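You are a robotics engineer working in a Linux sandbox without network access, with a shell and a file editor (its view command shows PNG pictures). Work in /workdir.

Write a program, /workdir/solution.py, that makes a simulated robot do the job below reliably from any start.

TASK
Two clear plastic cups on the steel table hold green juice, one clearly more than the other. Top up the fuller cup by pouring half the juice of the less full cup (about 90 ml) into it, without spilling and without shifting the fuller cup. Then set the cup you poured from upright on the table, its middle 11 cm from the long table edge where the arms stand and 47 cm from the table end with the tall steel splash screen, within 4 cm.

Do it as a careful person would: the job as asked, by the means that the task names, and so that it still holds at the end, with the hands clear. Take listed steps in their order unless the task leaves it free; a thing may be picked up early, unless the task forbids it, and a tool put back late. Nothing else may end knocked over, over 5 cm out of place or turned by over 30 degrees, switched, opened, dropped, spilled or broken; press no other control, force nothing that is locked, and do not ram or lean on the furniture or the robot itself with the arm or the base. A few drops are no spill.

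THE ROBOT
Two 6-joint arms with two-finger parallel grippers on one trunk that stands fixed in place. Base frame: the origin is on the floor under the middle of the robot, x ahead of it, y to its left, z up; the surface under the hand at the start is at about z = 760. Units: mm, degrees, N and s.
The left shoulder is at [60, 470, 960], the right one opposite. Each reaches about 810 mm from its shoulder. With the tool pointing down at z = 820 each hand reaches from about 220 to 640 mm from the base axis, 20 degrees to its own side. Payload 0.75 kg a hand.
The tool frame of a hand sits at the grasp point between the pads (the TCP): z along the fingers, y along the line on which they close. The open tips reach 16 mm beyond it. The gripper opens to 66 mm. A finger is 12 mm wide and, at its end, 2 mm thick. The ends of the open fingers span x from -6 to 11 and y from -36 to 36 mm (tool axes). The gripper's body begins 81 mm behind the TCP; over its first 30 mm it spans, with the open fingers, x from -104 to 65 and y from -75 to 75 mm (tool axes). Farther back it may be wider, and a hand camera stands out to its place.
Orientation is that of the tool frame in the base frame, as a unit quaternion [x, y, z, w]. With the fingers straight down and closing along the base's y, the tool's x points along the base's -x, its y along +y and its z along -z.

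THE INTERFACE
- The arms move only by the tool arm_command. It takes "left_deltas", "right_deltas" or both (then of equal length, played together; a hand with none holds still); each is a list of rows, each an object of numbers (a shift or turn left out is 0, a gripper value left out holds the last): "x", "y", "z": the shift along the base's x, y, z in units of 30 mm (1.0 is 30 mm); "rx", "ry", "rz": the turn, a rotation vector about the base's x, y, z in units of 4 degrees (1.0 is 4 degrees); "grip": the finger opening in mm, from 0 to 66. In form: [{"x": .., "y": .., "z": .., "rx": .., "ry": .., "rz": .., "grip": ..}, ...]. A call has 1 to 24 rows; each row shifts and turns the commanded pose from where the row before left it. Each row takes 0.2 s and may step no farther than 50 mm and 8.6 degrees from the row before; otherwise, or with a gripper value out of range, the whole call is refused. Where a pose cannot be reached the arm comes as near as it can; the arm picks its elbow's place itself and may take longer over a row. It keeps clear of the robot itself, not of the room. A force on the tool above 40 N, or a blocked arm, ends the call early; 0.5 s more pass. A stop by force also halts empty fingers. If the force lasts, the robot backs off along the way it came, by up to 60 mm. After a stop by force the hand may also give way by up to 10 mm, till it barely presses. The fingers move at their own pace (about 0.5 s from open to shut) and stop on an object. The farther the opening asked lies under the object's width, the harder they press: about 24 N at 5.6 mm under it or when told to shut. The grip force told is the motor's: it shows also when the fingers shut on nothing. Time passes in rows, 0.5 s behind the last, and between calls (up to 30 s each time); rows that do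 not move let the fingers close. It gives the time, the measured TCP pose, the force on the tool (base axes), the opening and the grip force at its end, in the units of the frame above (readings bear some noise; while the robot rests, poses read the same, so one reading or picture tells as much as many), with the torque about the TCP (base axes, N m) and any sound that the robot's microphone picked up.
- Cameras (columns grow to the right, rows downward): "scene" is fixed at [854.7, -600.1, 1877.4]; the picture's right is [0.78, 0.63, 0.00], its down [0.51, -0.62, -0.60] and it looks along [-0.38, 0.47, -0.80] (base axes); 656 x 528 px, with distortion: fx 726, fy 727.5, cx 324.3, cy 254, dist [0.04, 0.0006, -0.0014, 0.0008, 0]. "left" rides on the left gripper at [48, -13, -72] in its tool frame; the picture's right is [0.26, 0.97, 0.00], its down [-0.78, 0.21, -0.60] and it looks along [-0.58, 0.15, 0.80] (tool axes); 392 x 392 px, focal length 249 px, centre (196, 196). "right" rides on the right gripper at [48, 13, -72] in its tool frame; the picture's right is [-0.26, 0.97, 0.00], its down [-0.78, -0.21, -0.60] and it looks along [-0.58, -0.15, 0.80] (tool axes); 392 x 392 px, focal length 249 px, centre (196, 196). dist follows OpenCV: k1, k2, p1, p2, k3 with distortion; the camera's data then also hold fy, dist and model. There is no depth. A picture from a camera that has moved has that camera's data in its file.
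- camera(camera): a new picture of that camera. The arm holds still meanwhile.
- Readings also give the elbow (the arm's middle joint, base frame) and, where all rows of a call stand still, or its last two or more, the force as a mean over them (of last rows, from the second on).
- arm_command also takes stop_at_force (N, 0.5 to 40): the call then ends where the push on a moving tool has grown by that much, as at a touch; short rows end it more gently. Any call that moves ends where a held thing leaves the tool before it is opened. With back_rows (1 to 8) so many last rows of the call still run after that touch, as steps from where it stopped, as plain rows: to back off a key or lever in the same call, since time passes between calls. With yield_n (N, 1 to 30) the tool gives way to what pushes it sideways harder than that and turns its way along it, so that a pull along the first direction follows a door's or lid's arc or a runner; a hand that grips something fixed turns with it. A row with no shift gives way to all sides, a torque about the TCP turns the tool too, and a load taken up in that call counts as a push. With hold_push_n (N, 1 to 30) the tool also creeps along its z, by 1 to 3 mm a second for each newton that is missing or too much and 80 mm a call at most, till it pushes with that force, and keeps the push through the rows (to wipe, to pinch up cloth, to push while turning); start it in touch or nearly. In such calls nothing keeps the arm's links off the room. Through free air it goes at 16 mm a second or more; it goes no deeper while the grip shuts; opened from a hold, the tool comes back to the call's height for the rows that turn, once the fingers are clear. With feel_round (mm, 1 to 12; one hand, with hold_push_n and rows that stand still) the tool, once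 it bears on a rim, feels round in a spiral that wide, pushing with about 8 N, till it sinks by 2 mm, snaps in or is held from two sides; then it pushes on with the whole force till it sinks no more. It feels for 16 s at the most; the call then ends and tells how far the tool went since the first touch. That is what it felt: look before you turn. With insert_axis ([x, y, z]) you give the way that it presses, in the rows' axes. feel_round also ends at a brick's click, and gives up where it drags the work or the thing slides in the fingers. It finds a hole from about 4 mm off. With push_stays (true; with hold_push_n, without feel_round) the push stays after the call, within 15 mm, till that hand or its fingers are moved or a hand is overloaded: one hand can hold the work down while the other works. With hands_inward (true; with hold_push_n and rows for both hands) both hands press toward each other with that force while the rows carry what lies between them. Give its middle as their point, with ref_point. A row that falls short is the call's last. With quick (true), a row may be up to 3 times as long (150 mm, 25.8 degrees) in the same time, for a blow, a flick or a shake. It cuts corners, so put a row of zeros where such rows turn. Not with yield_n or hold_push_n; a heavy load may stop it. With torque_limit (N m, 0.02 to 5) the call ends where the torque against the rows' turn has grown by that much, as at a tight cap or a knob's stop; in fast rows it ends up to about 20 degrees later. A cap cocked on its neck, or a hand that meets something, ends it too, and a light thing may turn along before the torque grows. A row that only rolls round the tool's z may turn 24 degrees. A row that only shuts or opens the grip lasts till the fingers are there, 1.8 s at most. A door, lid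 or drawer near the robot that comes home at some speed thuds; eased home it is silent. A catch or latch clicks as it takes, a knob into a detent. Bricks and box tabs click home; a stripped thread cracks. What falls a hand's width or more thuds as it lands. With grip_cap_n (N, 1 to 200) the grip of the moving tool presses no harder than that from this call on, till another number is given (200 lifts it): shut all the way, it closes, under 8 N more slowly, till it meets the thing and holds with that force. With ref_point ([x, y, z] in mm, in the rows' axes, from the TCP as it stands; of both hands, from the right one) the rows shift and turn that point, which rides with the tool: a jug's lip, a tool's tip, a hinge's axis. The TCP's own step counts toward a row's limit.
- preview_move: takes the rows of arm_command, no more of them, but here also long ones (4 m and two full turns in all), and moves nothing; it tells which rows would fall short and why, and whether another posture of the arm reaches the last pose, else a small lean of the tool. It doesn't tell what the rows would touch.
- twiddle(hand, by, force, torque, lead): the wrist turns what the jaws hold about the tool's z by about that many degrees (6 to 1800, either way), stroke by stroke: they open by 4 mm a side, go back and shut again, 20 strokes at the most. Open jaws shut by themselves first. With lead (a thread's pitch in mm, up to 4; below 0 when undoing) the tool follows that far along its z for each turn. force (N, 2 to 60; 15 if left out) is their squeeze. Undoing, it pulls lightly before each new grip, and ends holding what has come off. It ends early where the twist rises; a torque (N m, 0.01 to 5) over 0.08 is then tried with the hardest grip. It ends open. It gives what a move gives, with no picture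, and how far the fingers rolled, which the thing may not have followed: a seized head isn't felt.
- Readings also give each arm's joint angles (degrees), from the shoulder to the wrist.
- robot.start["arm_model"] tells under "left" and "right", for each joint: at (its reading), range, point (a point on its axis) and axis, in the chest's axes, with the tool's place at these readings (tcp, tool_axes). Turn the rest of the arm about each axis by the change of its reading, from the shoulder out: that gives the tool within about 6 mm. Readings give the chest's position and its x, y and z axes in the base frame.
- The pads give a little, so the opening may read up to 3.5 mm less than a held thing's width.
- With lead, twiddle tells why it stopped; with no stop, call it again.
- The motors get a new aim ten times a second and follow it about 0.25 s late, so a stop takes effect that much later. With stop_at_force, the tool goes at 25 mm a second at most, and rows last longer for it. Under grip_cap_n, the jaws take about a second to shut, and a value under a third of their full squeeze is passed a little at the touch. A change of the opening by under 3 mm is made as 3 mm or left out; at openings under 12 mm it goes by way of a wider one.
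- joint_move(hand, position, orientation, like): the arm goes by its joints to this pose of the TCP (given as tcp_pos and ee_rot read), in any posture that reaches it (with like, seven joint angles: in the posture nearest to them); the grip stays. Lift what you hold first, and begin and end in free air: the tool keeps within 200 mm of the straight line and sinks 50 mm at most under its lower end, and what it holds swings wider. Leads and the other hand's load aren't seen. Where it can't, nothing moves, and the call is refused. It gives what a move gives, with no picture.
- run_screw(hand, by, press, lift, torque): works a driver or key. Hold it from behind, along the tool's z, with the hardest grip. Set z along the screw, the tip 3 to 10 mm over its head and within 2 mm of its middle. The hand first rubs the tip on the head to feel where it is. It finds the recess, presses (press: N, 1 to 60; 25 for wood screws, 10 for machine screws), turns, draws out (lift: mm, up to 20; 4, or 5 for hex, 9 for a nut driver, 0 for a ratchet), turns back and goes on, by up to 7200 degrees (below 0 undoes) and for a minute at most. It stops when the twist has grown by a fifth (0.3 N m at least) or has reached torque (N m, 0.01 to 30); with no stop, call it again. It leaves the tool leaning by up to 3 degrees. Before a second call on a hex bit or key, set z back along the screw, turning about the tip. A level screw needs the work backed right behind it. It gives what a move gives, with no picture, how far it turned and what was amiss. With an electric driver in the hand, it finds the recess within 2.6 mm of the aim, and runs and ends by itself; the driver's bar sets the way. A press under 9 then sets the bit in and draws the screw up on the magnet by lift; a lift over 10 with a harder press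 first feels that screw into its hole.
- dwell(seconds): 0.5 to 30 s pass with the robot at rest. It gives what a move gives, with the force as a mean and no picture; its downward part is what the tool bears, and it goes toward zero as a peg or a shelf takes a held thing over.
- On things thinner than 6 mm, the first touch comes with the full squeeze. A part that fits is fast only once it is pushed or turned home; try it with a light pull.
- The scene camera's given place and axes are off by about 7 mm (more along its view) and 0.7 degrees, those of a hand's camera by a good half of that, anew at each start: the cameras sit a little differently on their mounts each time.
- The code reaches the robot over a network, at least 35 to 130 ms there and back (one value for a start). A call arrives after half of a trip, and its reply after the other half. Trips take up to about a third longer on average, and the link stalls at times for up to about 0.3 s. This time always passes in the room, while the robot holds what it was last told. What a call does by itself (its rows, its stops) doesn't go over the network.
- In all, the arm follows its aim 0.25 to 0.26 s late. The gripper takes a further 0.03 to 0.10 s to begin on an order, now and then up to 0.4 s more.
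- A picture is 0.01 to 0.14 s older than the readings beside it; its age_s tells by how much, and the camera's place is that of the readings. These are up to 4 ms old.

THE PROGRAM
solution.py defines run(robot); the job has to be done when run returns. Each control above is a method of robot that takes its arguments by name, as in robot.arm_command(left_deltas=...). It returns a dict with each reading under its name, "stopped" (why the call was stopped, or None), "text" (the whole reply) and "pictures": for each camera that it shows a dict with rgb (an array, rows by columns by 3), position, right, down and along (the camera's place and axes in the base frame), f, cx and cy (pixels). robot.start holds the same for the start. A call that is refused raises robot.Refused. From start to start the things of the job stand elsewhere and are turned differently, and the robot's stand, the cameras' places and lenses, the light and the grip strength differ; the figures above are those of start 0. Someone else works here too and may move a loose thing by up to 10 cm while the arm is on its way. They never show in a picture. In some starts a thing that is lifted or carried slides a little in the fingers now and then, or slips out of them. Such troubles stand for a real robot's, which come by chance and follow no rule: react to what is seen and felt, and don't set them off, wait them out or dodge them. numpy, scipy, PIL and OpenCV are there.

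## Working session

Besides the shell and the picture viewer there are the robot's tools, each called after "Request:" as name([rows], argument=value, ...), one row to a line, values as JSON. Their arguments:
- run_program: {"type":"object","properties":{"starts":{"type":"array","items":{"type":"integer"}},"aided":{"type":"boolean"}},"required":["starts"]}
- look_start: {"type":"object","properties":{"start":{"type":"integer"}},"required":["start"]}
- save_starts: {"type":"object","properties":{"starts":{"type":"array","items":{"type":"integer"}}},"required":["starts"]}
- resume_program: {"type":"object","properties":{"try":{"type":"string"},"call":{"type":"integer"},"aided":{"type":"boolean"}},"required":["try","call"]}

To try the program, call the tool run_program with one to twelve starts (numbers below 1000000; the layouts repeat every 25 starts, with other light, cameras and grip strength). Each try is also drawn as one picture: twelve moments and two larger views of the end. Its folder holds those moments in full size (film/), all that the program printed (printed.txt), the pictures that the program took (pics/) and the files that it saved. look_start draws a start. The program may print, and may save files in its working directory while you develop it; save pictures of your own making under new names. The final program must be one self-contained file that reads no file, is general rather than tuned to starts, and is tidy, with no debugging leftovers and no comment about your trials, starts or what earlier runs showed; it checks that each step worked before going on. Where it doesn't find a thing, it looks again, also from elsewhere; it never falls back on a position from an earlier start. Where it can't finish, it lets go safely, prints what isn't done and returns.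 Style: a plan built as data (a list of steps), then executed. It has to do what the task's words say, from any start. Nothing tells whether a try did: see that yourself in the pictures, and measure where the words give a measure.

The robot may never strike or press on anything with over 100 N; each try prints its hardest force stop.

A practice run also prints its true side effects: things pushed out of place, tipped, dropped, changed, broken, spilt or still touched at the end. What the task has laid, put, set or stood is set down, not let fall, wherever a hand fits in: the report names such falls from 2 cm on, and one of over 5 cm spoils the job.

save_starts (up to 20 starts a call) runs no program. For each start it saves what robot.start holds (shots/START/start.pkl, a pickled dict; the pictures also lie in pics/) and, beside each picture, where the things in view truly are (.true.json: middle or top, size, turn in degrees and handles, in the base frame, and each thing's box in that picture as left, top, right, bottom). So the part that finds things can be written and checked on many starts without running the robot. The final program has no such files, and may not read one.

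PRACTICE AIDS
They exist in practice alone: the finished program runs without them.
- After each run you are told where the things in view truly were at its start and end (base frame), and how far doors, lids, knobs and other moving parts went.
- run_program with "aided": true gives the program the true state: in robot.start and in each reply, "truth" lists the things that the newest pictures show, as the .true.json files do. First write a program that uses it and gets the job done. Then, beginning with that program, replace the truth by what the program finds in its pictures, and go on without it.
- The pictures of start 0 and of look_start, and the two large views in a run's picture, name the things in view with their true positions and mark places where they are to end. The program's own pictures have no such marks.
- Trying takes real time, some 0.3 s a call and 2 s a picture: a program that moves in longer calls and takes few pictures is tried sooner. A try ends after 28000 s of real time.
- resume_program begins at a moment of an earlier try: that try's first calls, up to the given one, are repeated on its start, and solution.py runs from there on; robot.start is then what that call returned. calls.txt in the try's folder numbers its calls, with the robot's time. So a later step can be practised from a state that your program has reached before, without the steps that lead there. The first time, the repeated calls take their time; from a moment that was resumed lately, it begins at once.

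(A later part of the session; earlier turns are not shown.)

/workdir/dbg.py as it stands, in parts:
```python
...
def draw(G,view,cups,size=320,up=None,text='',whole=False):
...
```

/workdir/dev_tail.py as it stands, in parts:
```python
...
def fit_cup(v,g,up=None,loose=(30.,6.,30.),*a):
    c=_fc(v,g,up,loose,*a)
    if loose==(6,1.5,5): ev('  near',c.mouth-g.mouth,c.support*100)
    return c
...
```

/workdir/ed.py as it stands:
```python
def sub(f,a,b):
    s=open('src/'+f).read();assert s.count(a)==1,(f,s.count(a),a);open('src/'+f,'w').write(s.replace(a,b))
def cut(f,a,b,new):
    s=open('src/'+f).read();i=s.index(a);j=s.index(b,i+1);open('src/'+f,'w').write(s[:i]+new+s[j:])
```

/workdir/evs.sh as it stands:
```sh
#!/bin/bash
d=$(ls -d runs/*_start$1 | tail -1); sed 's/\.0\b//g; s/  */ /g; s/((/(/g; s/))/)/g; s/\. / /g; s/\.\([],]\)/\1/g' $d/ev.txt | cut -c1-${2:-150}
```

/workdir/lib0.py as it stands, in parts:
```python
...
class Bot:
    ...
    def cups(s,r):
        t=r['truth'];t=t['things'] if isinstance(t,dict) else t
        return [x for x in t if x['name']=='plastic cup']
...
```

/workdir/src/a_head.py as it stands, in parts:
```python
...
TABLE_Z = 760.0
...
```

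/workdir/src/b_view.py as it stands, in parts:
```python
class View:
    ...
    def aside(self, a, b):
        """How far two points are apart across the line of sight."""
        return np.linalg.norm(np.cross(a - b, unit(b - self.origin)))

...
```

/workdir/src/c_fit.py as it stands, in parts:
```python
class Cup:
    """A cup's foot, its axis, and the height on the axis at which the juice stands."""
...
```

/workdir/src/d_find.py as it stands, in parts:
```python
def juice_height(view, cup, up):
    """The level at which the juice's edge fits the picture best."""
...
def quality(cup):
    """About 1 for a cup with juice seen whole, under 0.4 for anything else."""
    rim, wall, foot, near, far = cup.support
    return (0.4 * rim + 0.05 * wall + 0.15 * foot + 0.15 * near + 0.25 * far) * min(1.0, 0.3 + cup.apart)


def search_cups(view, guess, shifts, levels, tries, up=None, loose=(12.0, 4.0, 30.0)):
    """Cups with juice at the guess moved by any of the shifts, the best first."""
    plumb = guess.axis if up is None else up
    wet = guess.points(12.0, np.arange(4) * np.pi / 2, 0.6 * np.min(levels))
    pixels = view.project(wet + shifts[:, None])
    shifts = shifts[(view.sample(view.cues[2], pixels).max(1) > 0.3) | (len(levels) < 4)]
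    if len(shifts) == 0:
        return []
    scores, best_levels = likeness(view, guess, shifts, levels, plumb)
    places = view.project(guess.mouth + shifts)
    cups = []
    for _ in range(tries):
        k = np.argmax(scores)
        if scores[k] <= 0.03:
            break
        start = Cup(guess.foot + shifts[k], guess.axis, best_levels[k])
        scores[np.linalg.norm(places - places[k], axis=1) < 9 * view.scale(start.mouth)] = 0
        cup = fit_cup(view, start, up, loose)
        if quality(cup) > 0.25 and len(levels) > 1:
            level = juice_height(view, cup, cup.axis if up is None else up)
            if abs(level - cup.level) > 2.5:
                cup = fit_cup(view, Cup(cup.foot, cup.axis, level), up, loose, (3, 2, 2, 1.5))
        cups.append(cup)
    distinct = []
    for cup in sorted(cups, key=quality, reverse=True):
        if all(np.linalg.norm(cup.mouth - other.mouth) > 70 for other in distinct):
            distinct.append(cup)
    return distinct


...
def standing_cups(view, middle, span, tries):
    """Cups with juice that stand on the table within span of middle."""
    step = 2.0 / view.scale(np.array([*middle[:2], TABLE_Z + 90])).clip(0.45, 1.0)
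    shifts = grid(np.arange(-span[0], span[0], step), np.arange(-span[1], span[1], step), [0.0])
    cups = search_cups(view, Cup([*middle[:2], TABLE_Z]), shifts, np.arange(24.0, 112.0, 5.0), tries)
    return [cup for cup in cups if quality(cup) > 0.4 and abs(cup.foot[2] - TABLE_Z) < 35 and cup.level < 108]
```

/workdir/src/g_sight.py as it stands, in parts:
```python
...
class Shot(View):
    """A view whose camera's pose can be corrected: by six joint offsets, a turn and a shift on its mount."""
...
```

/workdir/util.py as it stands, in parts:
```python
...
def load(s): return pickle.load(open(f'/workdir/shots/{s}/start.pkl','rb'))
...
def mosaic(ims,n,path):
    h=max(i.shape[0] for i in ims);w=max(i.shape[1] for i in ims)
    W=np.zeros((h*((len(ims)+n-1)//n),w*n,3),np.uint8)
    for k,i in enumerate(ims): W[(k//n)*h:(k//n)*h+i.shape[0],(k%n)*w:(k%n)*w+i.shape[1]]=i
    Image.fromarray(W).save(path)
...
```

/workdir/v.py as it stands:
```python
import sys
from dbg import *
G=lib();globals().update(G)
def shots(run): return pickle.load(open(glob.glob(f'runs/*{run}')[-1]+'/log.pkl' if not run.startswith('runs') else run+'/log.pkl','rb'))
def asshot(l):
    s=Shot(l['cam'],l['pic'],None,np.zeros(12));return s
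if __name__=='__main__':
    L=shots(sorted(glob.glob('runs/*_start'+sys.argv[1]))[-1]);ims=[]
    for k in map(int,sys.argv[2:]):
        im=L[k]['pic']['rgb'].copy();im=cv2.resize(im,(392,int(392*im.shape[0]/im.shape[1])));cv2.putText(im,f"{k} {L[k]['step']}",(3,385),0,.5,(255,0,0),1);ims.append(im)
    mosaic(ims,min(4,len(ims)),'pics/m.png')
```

View /workdir/pics/m.png

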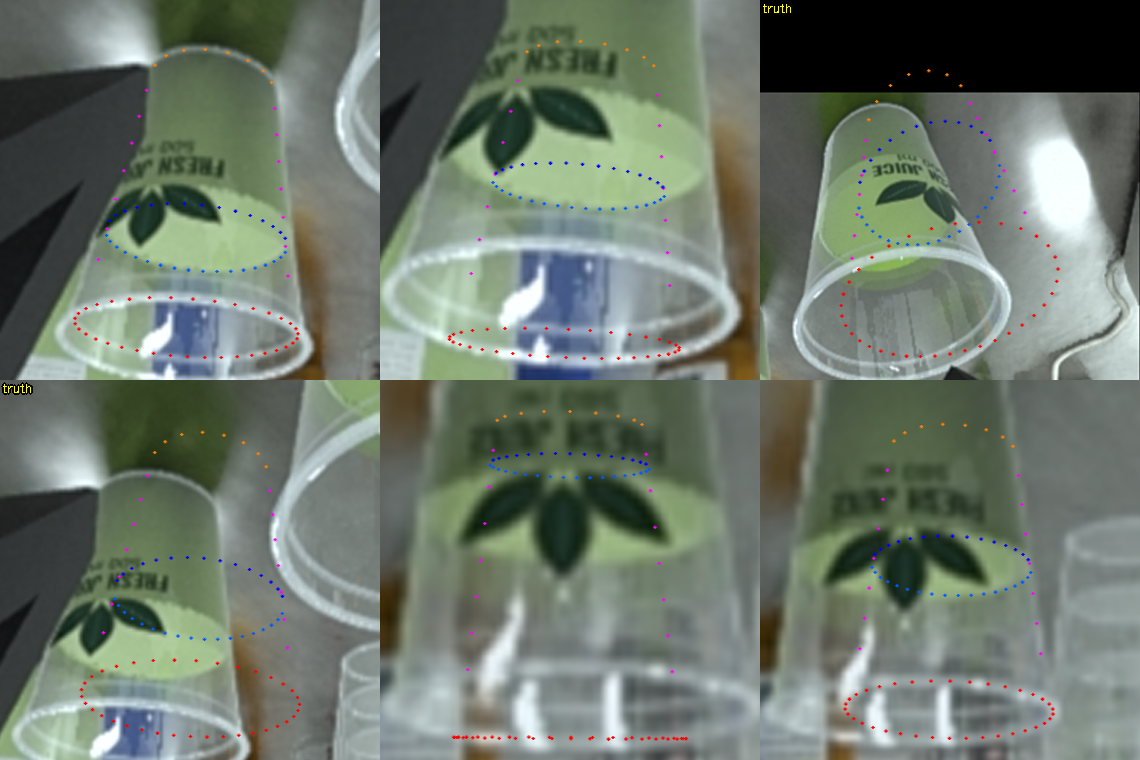

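```bash
cd /workdir && ls runs/ | tr '\n' ' '; cat > t12.py <<'E'
from v import *
import time
from multiprocessing import Pool
def items():
    out=[]
    for r in sorted(glob.glob('runs/*')):
        if int(r.split('/')[1][:3])<8 or not glob.glob(r+'/log.pkl'): continue
        L=pickle.load(open(r+'/log.pkl','rb'))
        for k,l in enumerate(L):
            if l['step'] in('find the cups','reach','carry') and l['cam']!='scene' and len(l['truth'])==2:
                if any(x['step']=='pour' for x in L[:k]): continue
                out.append((r,k,l))
    return out
def one(a):
    r,k,l=a
    p=dict(l['pic']);p['position']=l['told'][0];p['right'],p['down'],p['along']=l['told'][1].T
    s=Shot(l['cam'],p,None,np.zeros(12))
    T=np.array([t[0] for t in l['truth']],float)
    t=time.process_time();cups=standing_cups(s,T.mean(0),(220,260),10);t=time.process_time()-t
    res=[]
    for i,lv in enumerate((52.4,74.2)):
        if abs(T[i][2]-823)>5: continue
        cs=[c for c in cups if np.linalg.norm((c.foot+62*c.axis-T[i])[:2])<70]
        res.append((r,k,l['step'],i,(cs[0].level-lv,quality(cs[0]),cs[0].support) if cs else None,t))
    return res
if __name__=='__main__':
    R=sum(Pool(2).map(one,items()),[])
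    f=[x for x in R if x[4]]
    print(len(R),'found',len(f),'bad',sum(abs(x[4][0])>2 for x in f),'cpu %.2f'%np.mean([x[5] for x in R]),'meanq %.3f'%np.mean([x[4][1] for x in f]))
    for x in f:
        if abs(x[4][0])>1.2: print(x[0],x[1],x[2],x[3],'%.1f q%.2f'%x[4][:2],x[4][2])
    print('missed',[(x[0][-3:],x[1],x[2][:5],x[3]) for x in R if not x[4] and (x[2]!='reach' or x[3]==0)])
E
time python3 t12.py
```

```text
002_start1 004_start0 005_start14 005_start2 005_start8 006_start2 007_start100 007_start101 007_start103 007_start104 007_start106 007_start107 007_start109 007_start111 008_start200 008_start214 009_start206 009_start207 009_start214 009_start224 010_start301 010_start304 010_start305 010_start310 010_start312 010_start316 010_start317 010_start319 010_start322 010_start323 129 found 105 bad 13 cpu 2.48 meanq 0.797
runs/008_start214 7 reach 0 8.0 q0.54 [0.68 0.38 0.   0.33 0.81]
runs/008_start214 15 reach 0 9.7 q0.42 [0.56 0.33 0.   0.18 0.62]
runs/009_start206 7 reach 0 -1.4 q0.51 [0.71 0.71 0.   0.07 0.73]
runs/009_start214 7 reach 0 7.7 q0.61 [0.76 0.44 0.   0.33 0.91]
runs/009_start224 9 carry 1 -1.2 q0.67 [0.75 0.11 0.8  0.76 0.51]
runs/010_start301 7 reach 0 -1.4 q0.65 [0.78 0.08 0.   1.   0.72]
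runs/010_start304 5 find the cups 0 7.8 q0.65 [0.56 0.71 0.   0.96 0.97]
runs/010_start304 6 find the cups 0 -2.2 q0.76 [0.96 0.36 0.87 0.62 0.54]
runs/010_start310 5 find the cups 0 -5.8 q0.43 [0.6  0.57 0.08 0.4  0.35]
runs/010_start310 5 find the cups 1 7.7 q0.74 [0.81 0.04 0.8  0.31 1.  ]
runs/010_start312 7 reach 0 7.1 q0.44 [0.47 0.25 0.   0.4  0.72]
runs/010_start316 6 find the cups 1 1.3 q0.64 [0.43 0.29 1.   0.52 0.91]
runs/010_start316 7 reach 0 7.2 q0.54 [0.49 0.17 0.   1.   0.74]
runs/010_start317 6 find the cups 1 -3.1 q0.49 [0.65 0.21 0.07 0.52 0.51]
runs/010_start319 7 reach 0 -4.0 q0.41 [0.35 0.63 0.   0.   0.95]
runs/010_start322 7 reach 0 -2.7 q0.57 [0.82 0.2  0.   0.12 0.85]
runs/010_start323 7 reach 0 -3.7 q0.42 [0.67 0.16 0.   0.06 0.54]
missed [('214', 11, 'reach', 0), ('207', 9, 'carry', 1), ('207', 10, 'carry', 1), ('317', 8, 'reach', 0)]
real	1m39.795s
user	3m3.532s
sys	0m6.214s
```

```bash
cd /workdir && cp -r src src_v10 && cat > e5.py <<'E'
from ed import *
sub('d_find.py','''def search_cups(view, guess''','''def with_best_level(view, cup, up, loose):
    level = juice_height(view, cup, cup.axis if up is None else up)
    if abs(level - cup.level) < 2.5:
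        return cup
    return fit_cup(view, Cup(cup.foot, cup.axis, level), up, loose, (3, 2, 2, 1.5))


def with_best_distance(view, cup, loose):
    """Fit a standing cup again from nearer and farther along the line of sight, and keep the best."""
    for _ in range(3):
        sight = cup.mouth - 20 * cup.axis - view.origin
        starts = [Cup(cup.foot + share * sight, cup.axis, cup.level) for share in (-0.14, -0.07, 0.06)]
        others = [fit_cup(view, start, None, loose, (7, 5, 4, 3, 2, 2, 1.5)) for start in starts]
        best = max((with_best_level(view, other, None, loose) for other in others), key=quality)
        if quality(best) < quality(cup) + 0.02:
            break
        cup = best
    return cup


def search_cups(view, guess''')
sub('d_find.py','''            level = juice_height(view, cup, cup.axis if up is None else up)
            if abs(level - cup.level) > 2.5:
                cup = fit_cup(view, Cup(cup.foot, cup.axis, level), up, loose, (3, 2, 2, 1.5))
        cups.append(cup)
    distinct = []
    for cup in sorted(cups, key=quality, reverse=True):
        if all(np.linalg.norm(cup.mouth - other.mouth) > 70 for other in distinct):
            distinct.append(cup)
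    return distinct
''','''            cup = with_best_level(view, cup, up, loose)
        cups.append(cup)
    return distinct(view, cups)


def distinct(view, cups):
    """The cups, the best first, without those that explain the same part of the picture as a better one."""
    kept = []
    for cup in sorted(cups, key=quality, reverse=True):
        if all(np.linalg.norm(cup.mouth - other.mouth) > 70 and view.aside(cup.mouth, other.mouth) > 25 for other in kept):
            kept.append(cup)
    return kept
''')
sub('d_find.py','''    return [cup for cup in cups if quality(cup) > 0.4 and''','''    cups = distinct(view, [with_best_distance(view, cup, (12.0, 4.0, 30.0)) for cup in cups[:4] if quality(cup) > 0.28])
    return [cup for cup in cups if quality(cup) > 0.4 and''')
sub('d_find.py',"abs(cup.foot[2] - TABLE_Z) < 35","abs(cup.foot[2] - TABLE_Z) < 45")
E
python3 e5.py && time python3 t12.py
```

```text
129 found 106 bad 5 cpu 3.33 meanq 0.817
runs/008_start214 7 reach 0 8.0 q0.54 [0.68 0.38 0.   0.33 0.81]
runs/009_start214 7 reach 0 7.7 q0.61 [0.76 0.44 0.   0.33 0.91]
runs/009_start224 9 carry 1 -1.2 q0.67 [0.75 0.11 0.8  0.76 0.51]
runs/010_start301 7 reach 0 -1.4 q0.65 [0.78 0.08 0.   1.   0.72]
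runs/010_start304 6 find the cups 0 -2.2 q0.76 [0.96 0.36 0.87 0.62 0.54]
runs/010_start316 7 reach 0 7.2 q0.54 [0.49 0.17 0.   1.   0.74]
runs/010_start322 7 reach 0 -2.7 q0.57 [0.82 0.2  0.   0.12 0.85]
missed [('214', 11, 'reach', 0), ('207', 9, 'carry', 1), ('207', 10, 'carry', 1)]
real	2m17.239s
user	4m10.358s
sys	0m6.834s
```

```bash
cd /workdir && cat > t11.py <<'E'
from v import *
ims=[]
for r,k in (('009_start214',7),('010_start316',7),('010_start322',7),('010_start304',6),('009_start207',9),('008_start214',11)):
    l=shots('runs/'+r)[k];s=asshot(l);T=np.array([t[0] for t in l['truth']],float)
    cups=standing_cups(s,T.mean(0),(220,260),10)
    for c in cups: print(r,c.foot,c.axis,c.level,c.support,quality(c),T[0])
    ims.append(draw(G,s,cups,480,whole=True,text=r))
mosaic(ims,3,'pics/m.png')
E
python3 t11.py
```

```text
009_start214 [389.13 137.37 748.85] [-0.01 -0.    1.  ] 60.19465410666357 [0.76 0.49 0.   0.33 0.94] 0.6150843964601266 [382. 136. 823.]
010_start316 [352.97  42.57 760.68] [-0. -0.  1.] 51.83790975753376 [0.85 0.24 0.   1.   0.77] 0.692749354005168 [354.  42. 823.]
010_start322 [447.11  81.95 759.16] [-0.01 -0.    1.  ] 49.90829870744544 [0.88 0.11 0.   0.06 0.8 ] 0.565713439320628 [449.  79. 823.]
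010_start304 [460.99 -93.52 761.88] [0.02 0.01 1.  ] 74.61453729516849 [1.   0.93 1.   0.63 0.9 ] 0.9152319902319902 [301.  83. 823.]
010_start304 [301.02  90.09 764.58] [ 0.01 -0.01  1.  ] 50.21935038165926 [0.94 0.46 0.87 0.66 0.57] 0.771159817452921 [301.  83. 823.]
009_start207 [502.08  54.03 797.78] [ 0.01 -0.02  1.  ] 52.88578804107923 [0.9  0.68 0.   0.52 0.69] 0.6457028125131574 [507.  52. 861.]
008_start214 [457.38 159.62 760.23] [-0.  0.  1.] 52.65383931491623 [0.74 0.05 0.   0.4  0.86] 0.5716780803737326 [455. 161. 823.]
```

View /workdir/pics/m.png

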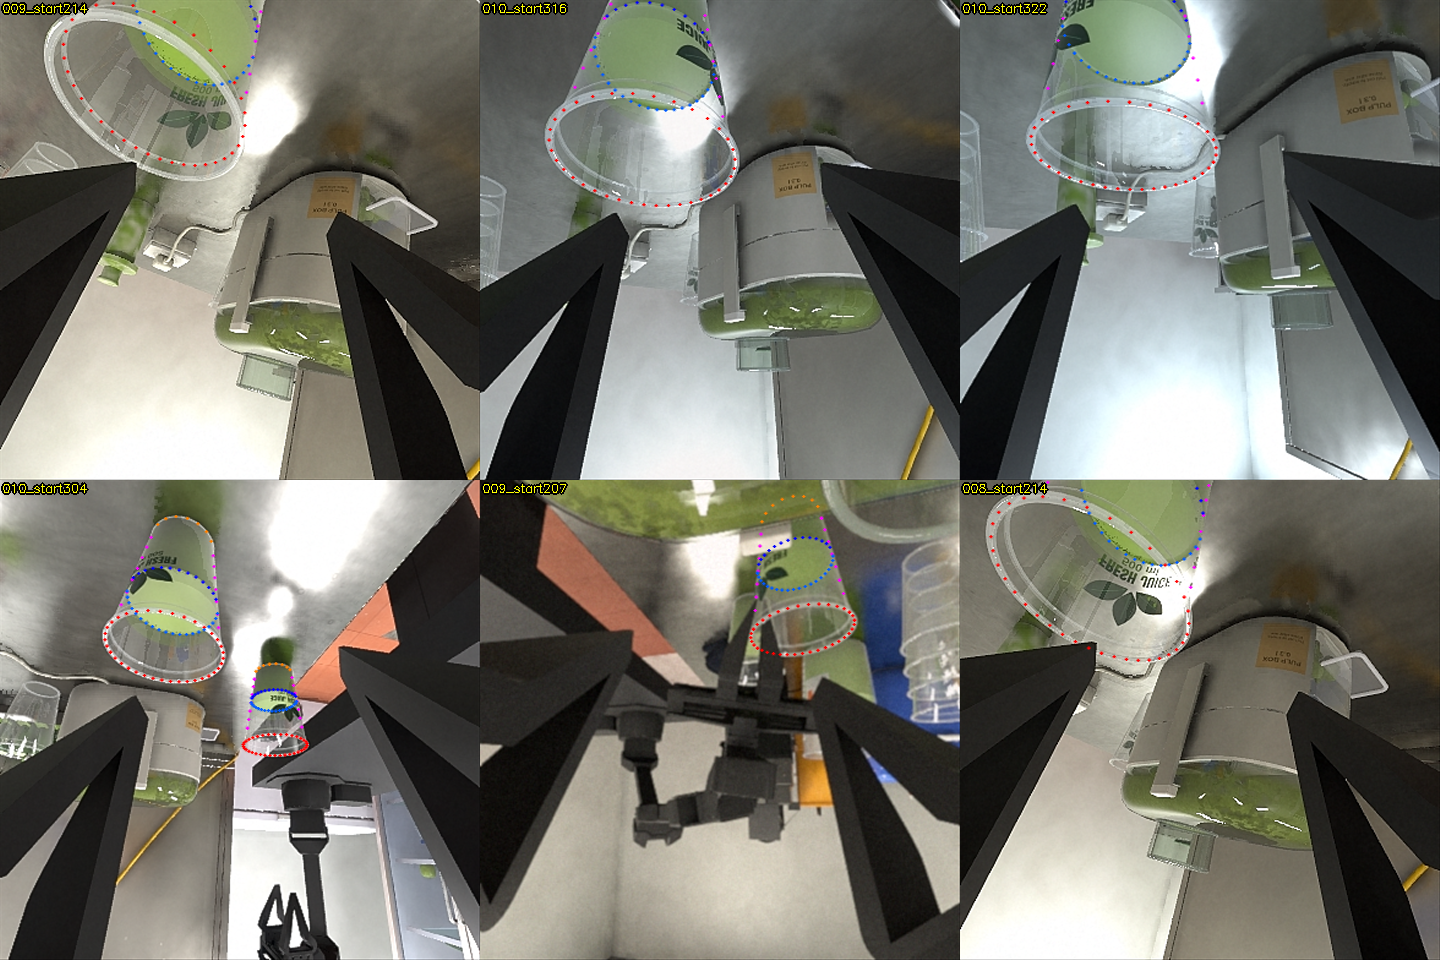

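```bash
cd /workdir && cat > e5.py <<'E'
from ed import *
sub('d_find.py','''    """Fit a standing cup again from nearer and farther along the line of sight, and keep the best."""''','''    """Fit a standing cup again from nearer, farther and higher, where lines may have been mistaken, and keep the best."""''')
sub('d_find.py','''        starts = [Cup(cup.foot + share * sight, cup.axis, cup.level) for share in (-0.14, -0.07, 0.06)]
''','''        starts = [Cup(cup.foot + share * sight + lift * cup.axis, cup.axis, cup.level - lift)
                  for share, lift in ((-0.14, 0), (-0.07, 0), (0.06, 0), (-0.03, 7))]
''')
sub('d_find.py','''    for _ in range(3):
        sight''','''    for _ in range(3 if quality(cup) < 0.9 else 0):
        sight''')
E
python3 e5.py && time python3 t12.py
```

```text
129 found 106 bad 3 cpu 3.48 meanq 0.819
runs/009_start214 7 reach 0 7.7 q0.61 [0.76 0.44 0.   0.33 0.91]
runs/009_start224 9 carry 1 -1.2 q0.67 [0.75 0.11 0.8  0.76 0.51]
runs/010_start301 7 reach 0 -1.4 q0.65 [0.78 0.08 0.   1.   0.72]
runs/010_start304 6 find the cups 0 -2.2 q0.76 [0.96 0.36 0.87 0.62 0.54]
runs/010_start322 7 reach 0 -2.7 q0.57 [0.82 0.2  0.   0.12 0.85]
missed [('214', 11, 'reach', 0), ('207', 9, 'carry', 1), ('207', 10, 'carry', 1)]
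real	2m20.966s
user	4m24.858s
sys	0m6.205s
```

```bash
cd /workdir && ./evs.sh 319 | cut -c1-170 | grep -v '^ low'; ./evs.sh 301 | cut -c1-170| grep -v '^ low' | sed -n '20,75p'
```

```text
 shot 0 left t0 [([480, 100, 823], 0), ([469, -99, 823], 0)]
 shot 1 right t0 [([480, 100, 823], 0), ([469, -99, 823], 0)]
 shot 2 scene t0 [([480, 100, 823], 0), ([469, -99, 823], 0)]
STEP find the table t0
 shot 3 left t7 [([480, 100, 823], 0), ([469, -99, 823], 0)]
 shot 4 left t16 [([480, 100, 823], 0), ([469, -99, 823], 0)]
 ok cpu2.4 [([252, 510]), ([246, 507])]
STEP find the cups t16
 scan left []
 scan right [([470.8, -94 , 854.3]), 'L74.9 q0.88')]
 scan scene [([494.1, 100.8, 863 ]), 'L51.1 q0.83'), ([469.3, -96.4, 854.6]), 'L67.5 q0.48')]
 shot 5 left t31 [([480, 100, 823], 0), ([469, -99, 823], 0)]
 scan left [([470.1, 89.6, 853.3]), 'L52.9 q0.94'), ([ 459.5, -107.2, 863.9]), 'L74.4 q0.91')]
 shot 6 right t42 [([480, 100, 823], 0), ([469, -99, 823], 0)]
 scan right [([473.9, 102.2, 848.7]), 'L51.9 q0.96'), ([464.4, -95.9, 849.8]), 'L74.5 q0.65')]
 ok cpu16.6 
STEP confirm the table t42
 ok cpu0 ([([253.6, 543 ]), ([252.1, 536.3])], ([252.8, 539.7])
STEP reach t42
 shot 7 left t55 [([480, 100, 823], 0), ([469, -99, 823], 0)]
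 scan left [([483.2, 105.2, 848.4]), 'L52 q0.66')]
 ok cpu1.1 ('left', (75), 'pitch 50')
STEP grasp t55
 shot 8 left t61 [([480, 100, 823], 0), ([469, -99, 823], 0)]
 near [-0.4 0.2 -0.2] [77 16.5 0 6.2 80 ]
 near [-1 0.2 -0.4] [60.7 60.4 0 0 59 ]
 ok cpu0.4 10.2
STEP lift t69
 ok cpu0 
STEP carry t71
 shot 9 right t76 [([476, 89, 849], 7), ([469, -99, 823], 0)]
 scan right [([469 , -99.7, 850.7]), 'L73.5 q0.83')]
 ok cpu1.1 Way(merit=(19.418563991402756), room=(23.008675944513726), heading=(30), height=30, bow=-40)
STEP pour t83
 shot 10 right t84 [([349, -173, 844], 8), ([469, -99, 823], 0)]
 scan right [([466.8, -98.5, 850.9]), 'L73.9 q0.79')]
 held [ 352.2 -162.5 851 ] tilt 0.2 ([-8.7, -6.5, -8.7]), 'a13 d5.4 L54.6 q0.67') gap 7 poured 0
 shot 11 right t89 [([371, -158, 894], 29), ([469, -99, 823], 0)]
 scan right [([467.6, -97.8, 851 ]), 'L73.1 q0.59')]
 held [ 371.1 -153.5 892 ] tilt 24.8 ([ 1 , 2.5, -0.8]), 'a0 d5.4 L51.3 q0.65') gap 7 poured 0
 held [ 371.1 -153.5 892 ] tilt 24.8 ([ 1 , 2.5, -0.8]), 'a0 d5.4 L51.3 q0.65') gap 7 poured 0
 shot 12 right t94 [([388, -146, 918], 48), ([469, -99, 823], 0)]
 scan right [([466.4, -99.1, 851.5]), 'L73.7 q0.47')]
 held [ 385.3 -143.1 917.4] tilt 45.3 ([ 3.3, 2.4, -1.7]), 'a2 d3.9 L47.7 q0.73') gap 7 poured 0
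 held [ 385.3 -143.1 917.4] tilt 45.3 ([ 3.3, 2.4, -1.7]), 'a2 d3.9 L47.7 q0.73') gap 7 poured 0
 shot 13 right t103 [([388, -149, 923], 58), ([469, -99, 823], 0)]
 scan right [([466.8, -98.4, 851 ]), 'L73.8 q0.49')]
 held [ 384.9 -144.5 925.5] tilt 59.2 ([ 0.7, 0.6, -1.5]), 'a1 d3.2 L39.7 q0.68') gap 6.5 poured 0
 shot 14 right t106 [([390, -147, 927], 60), ([469, -99, 823], 0)]
 scan right [([469.7, -96.7, 849.3]), 'L74 q0.55')]
 held [ 386.5 -142.1 927.5] tilt 60.7 ([ 1.4, 1.4, -0.4]), 'a0 d3.1 L38.8 q0.68') gap 6.8 poured 0
 shot 15 right t112 [([390, -148, 930], 62), ([469, -99, 823], 0)]
 scan right [([ 465.4, -100.4, 851.6]), 'L75 q0.66')]
 held [ 387.5 -142.7 931.2] tilt 62.8 ([ 0.6, 1.1, -1.4]), 'a1 d2.8 L37.1 q0.68') gap 6.8 poured 5
 shot 16 right t115 [([389, -148, 929], 64), ([469, -99, 823], 0)]
 scan right [([ 464.3, -101.5, 852.3]), 'L76.2 q0.64')]
 held [ 385.2 -143.6 929.7] tilt 64.7 ([ 2 , 1.9, -0.5]), 'a1 d2.8 L34.4 q0.70') gap 6.8 poured 10
 shot 17 right t122 [([391, -146, 921], 66), ([469, -99, 823], 0)]
 scan right [([ 465 , -101.1, 852 ]), 'L82.6 q0.55')]
 held [ 387 -141.7 923.8] tilt 67.1 ([ 1.2, 0.9, -2 ]), 'a2 d3 L20.4 q0.62') gap 6.5 poured 40
 shot 18 right t126 [([391, -148, 931], 68), ([469, -99, 823], 0)]
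 scan right [([ 464.9, -101.2, 851.8]), 'L84.5 q0.61')]
 held [ 387.7 -143.4 932.3] tilt 68.7 ([ 1.8, 1.8, -1.4]), 'a1 d3.6 L14.4 q0.67') gap 6.5 poured 50
 shot 19 right t129 [([391, -147, 932], 70), ([469, -99, 823], 0)]
 scan right [([ 465.5, -100.4, 851.8]), 'L88 q0.67')]
 held [ 387.6 -141.6 933.3] tilt 71.1 ([ 0.5, -0.1, -0.9]), 'a1 d3.1 L3.6 q0.66') gap 6.5 poured 67
 shot 20 right t131 [([391, -148, 933], 71), ([469, -99, 823], 0)]
 scan right [([ 465.9, -100 , 851.6]), 'L90.3 q0.64')]
 held [ 388.2 -142.7 936 ] tilt 71.8 ([ 0.5, 0.2, -2.3]), 'a2 d3.4 L-7.6 q0.61') gap 6.5 poured 78
 shot 21 right t133 [([391, -148, 934], 71), ([469, -99, 823], 0)]
 scan right [([ 464.9, -101 , 852.3]), 'L91.3 q0.58')]
 ok cpu9.3 
STEP check the pour t145
 shot 22 right t145 [([354, -165, 851], 3), ([469, -99, 823], 0)]
 scan right [([467.4, -98.3, 850.9]), 'L92.5 q0.80')]
 held [ 351.4 -161.2 849.9] tilt 1 ([-1 , -0.6, 1.6]), 'a1 d3.5 L28.5 q0.77') gap 6.5 poured 89
 ok cpu0.7 
STEP bring t145
FAILED this grasp leaves no room to set the cup down
STEP reach t163
 shot 23 left t171 [([373, 62, 823], 0), ([469, -99, 823], 0)]
 scan left [([373.6, 59 , 849 ]), 'L28.1 q0.89')]
 shot 24 left t176 [([373, 62, 823], 0), ([469, -99, 823], 0)]
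 scan left [([375 , 63.8, 850.4]), 'L28.2 q0.59')]
 ok cpu1.6 ('left', (75), 'pitch 33')
STEP grasp t176
 shot 25 left t180 [([373, 62, 823], 0), ([469, -99, 823], 0)]
 near [-0.2 0.1 -1.1] [67.2 47.6 0 0 89.7]
 near [-0.2 0.1 -1 ] [67.2 52.4 0 0 92.3]
 ok cpu0.3 6
STEP lift t188
 ok cpu0 
STEP bring t190
 shot 26 right t193 [([376, 56, 833], 7), ([469, -99, 823], 0)]
 scan right [([467 , -96.9, 849.9]), 'L92.1 q0.79')]
 ok cpu0.5 Way(merit=(41.99107170951119), room=42, heading=(75), height=30, bow=0)
STEP set down t194
 shot 27 right t199 [([369, 60, 832], 7), ([469, -99, 823], 0)]
 held [362.4 70.5 851.3] tilt 0.2 ([ 2.8, -0.7, -20.6]), 'a20 d6.9 L27.6 q0.76') gap 4.5 poured 89
 shot 28 right t202 [([365, 65, 843], 3), ([469, -99, 823], 0)]
 held [362.8 68.5 843.2] tilt 0.1 ([ 0.1, 2.1, -0.5]), 'a0 d3.6 L27.7 q0.71') gap 4.5 poured 89
 ok cpu1 
STEP check the place t215
 shot 29 right t218 [([367, 68, 823], 0), ([469, -99, 823], 0)]
 scan right [([364.1, 69.3, 850.5]), 'L27.9 q0.96')]
 ok cpu0.5 
STEP clear the hands t218
 ok cpu0 
fmax 36
 shot 7 right t49 [([512, -10, 823], 0), ([493, -169, 823], 0)]
 scan right [([517.5, -8.1, 849.2]), 'L51 q0.64')]
 ok cpu1.1 ('right', (-30), 'pitch 33')
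STEP grasp t49
 shot 8 right t53 [([512, -10, 823], 0), ([493, -169, 823], 0)]
 near [-1.5 -0.2 0.1] [73 47.6 0 13.4 72.1]
 near [-1.3 -0.1 0 ] [76.2 47.6 0 20.1 72.1]
 ok cpu0.3 5.9
STEP lift t58
 ok cpu0 
STEP carry t60
 shot 9 left t64 [([515, -2, 858], 0), ([493, -169, 823], 0)]
 scan left [([ 501.5, -165.6, 851.2]), 'L73.6 q0.76')]
 ok cpu1.1 Way(merit=(40.6189180769568), room=42, heading=(-60), height=30, bow=0)
STEP pour t68
 shot 10 left t69 [([428, -50, 853], 1), ([493, -169, 823], 0)]
 scan left [([ 499.5, -168.6, 849.6]), 'L73.9 q0.59')]
 held [430.7 -53.5 852.7] tilt 0.3 ([2.2, 3.5, 0.2]), 'a4 d0.5 L51.9 q0.70') gap 5.7 poured 0
 shot 11 left t72 [([436, -69, 892], 25), ([493, -169, 823], 0)]
 scan left []
 shot 12 left t72 [([436, -69, 892], 25), ([493, -169, 823], 0)]
 scan left []
FAILED the fuller cup is not seen where it was
STEP carry t76
 shot 13 left t78 [([426, -55, 856], 0), ([493, -169, 823], 0)]
 scan left [([ 499.6, -168.9, 848.9]), 'L73.8 q0.81')]
 shot 14 left t90 [([427, -53, 856], 1), ([493, -169, 823], 0)]
 scan left [([ 496.8, -164.7, 851.9]), 'L74.7 q0.86')]
 ok cpu1.8 Way(merit=(41.99329563400778), room=42, heading=(-60), height=30, bow=0)
STEP pour t92
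 shot 15 left t94 [([430, -57, 851], 0), ([493, -169, 823], 0)]
 scan left [([ 497.4, -164.8, 852.4]), 'L74.8 q0.86')]
 held [433.4 -56.5 850.4] tilt 0.3 ([0.8, 1.8, 1.8]), 'a1 d0.5 L52.5 q0.70') gap 5.7 poured 0
 shot 16 left t98 [([433, -68, 891], 25), ([493, -169, 823], 0)]
 scan left [([ 497.4, -164.7, 852.5]), 'L74.4 q0.62')]
 held [439.7 -68.1 891.3] tilt 24.5 ([ -3.3, -7.8, -15.8]), 'a11 d0.5 L58 q0.62') gap 5.7 poured 0
FAILED the cup has slid in the fingers
STEP carry t102
 shot 17 left t102 [([428, -55, 853], 0), ([493, -169, 823], 0)]
 scan left [([ 497.3, -164.6, 852.2]), 'L74.2 q0.87')]
 ok cpu1.1 Way(merit=(41.99336659649289), room=42, heading=(-60), height=30, bow=0)
STEP pour t104
 shot 18 left t106 [([427, -56, 852], 0), ([493, -169, 823], 0)]
 scan left [([ 497.1, -164.2, 851.9]), 'L74.4 q0.88')]
 held [431.4 -53.6 853.3] tilt 0.2 ([ 0.4, 1.1, -0 ]), 'a1 d0.1 L52.2 q0.68') gap 5.7 poured 0
 shot 19 left t109 [([435, -69, 889], 25), ([493, -169, 823], 0)]
 scan left [([ 497.2, -164.5, 851.8]), 'L74.3 q0.66')]
 held [441.2 -67.7 889.6] tilt 24.3 ([-1.1, -1.9, -2.5]), 'a2 d0.3 L51.3 q0.56') gap 5.7 poured 0
 held [441.2 -67.7 889.6] tilt 24.3 ([-1.1, -1.9, -2.5]), 'a2 d0.3 L51.3 q0.56') gap 5.7 poured 0
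 shot 20 left t113 [([446, -86, 921], 45), ([493, -169, 823], 0)]
 scan left [([ 497.1, -164.2, 851.9]), 'L74.3 q0.44')]
 shot 21 left t113 [([446, -86, 921], 46), ([493, -169, 823], 0)]
 scan left [([ 497 , -164 , 851.9]), 'L74.2 q0.46')]
 held [453.3 -87 919.6] tilt 44.9 ([-1.9, 2.4, 0 ]), 'a2 d0.7 L50 q0.72') gap 5.7 poured 0
 held [453.3 -87 919.6] tilt 44.9 ([-1.9, 2.4, 0 ]), 'a2 d0.7 L50 q0.72') gap 5.7 poured 0
 shot 22 left t121 [([446, -86, 928], 59), ([493, -169, 823], 0)]
```

```bash
cd /workdir && python3 v.py 301 10 11 16 20 && cp pics/m.png pics/m1.png && python3 v.py 319 12 25 27 28 && python3 -c "
from util import *
mosaic([np.array(Image.open('pics/m1.png')),np.array(Image.open('pics/m.png'))],1,'pics/m.png')"
```

```text
(no output)
```

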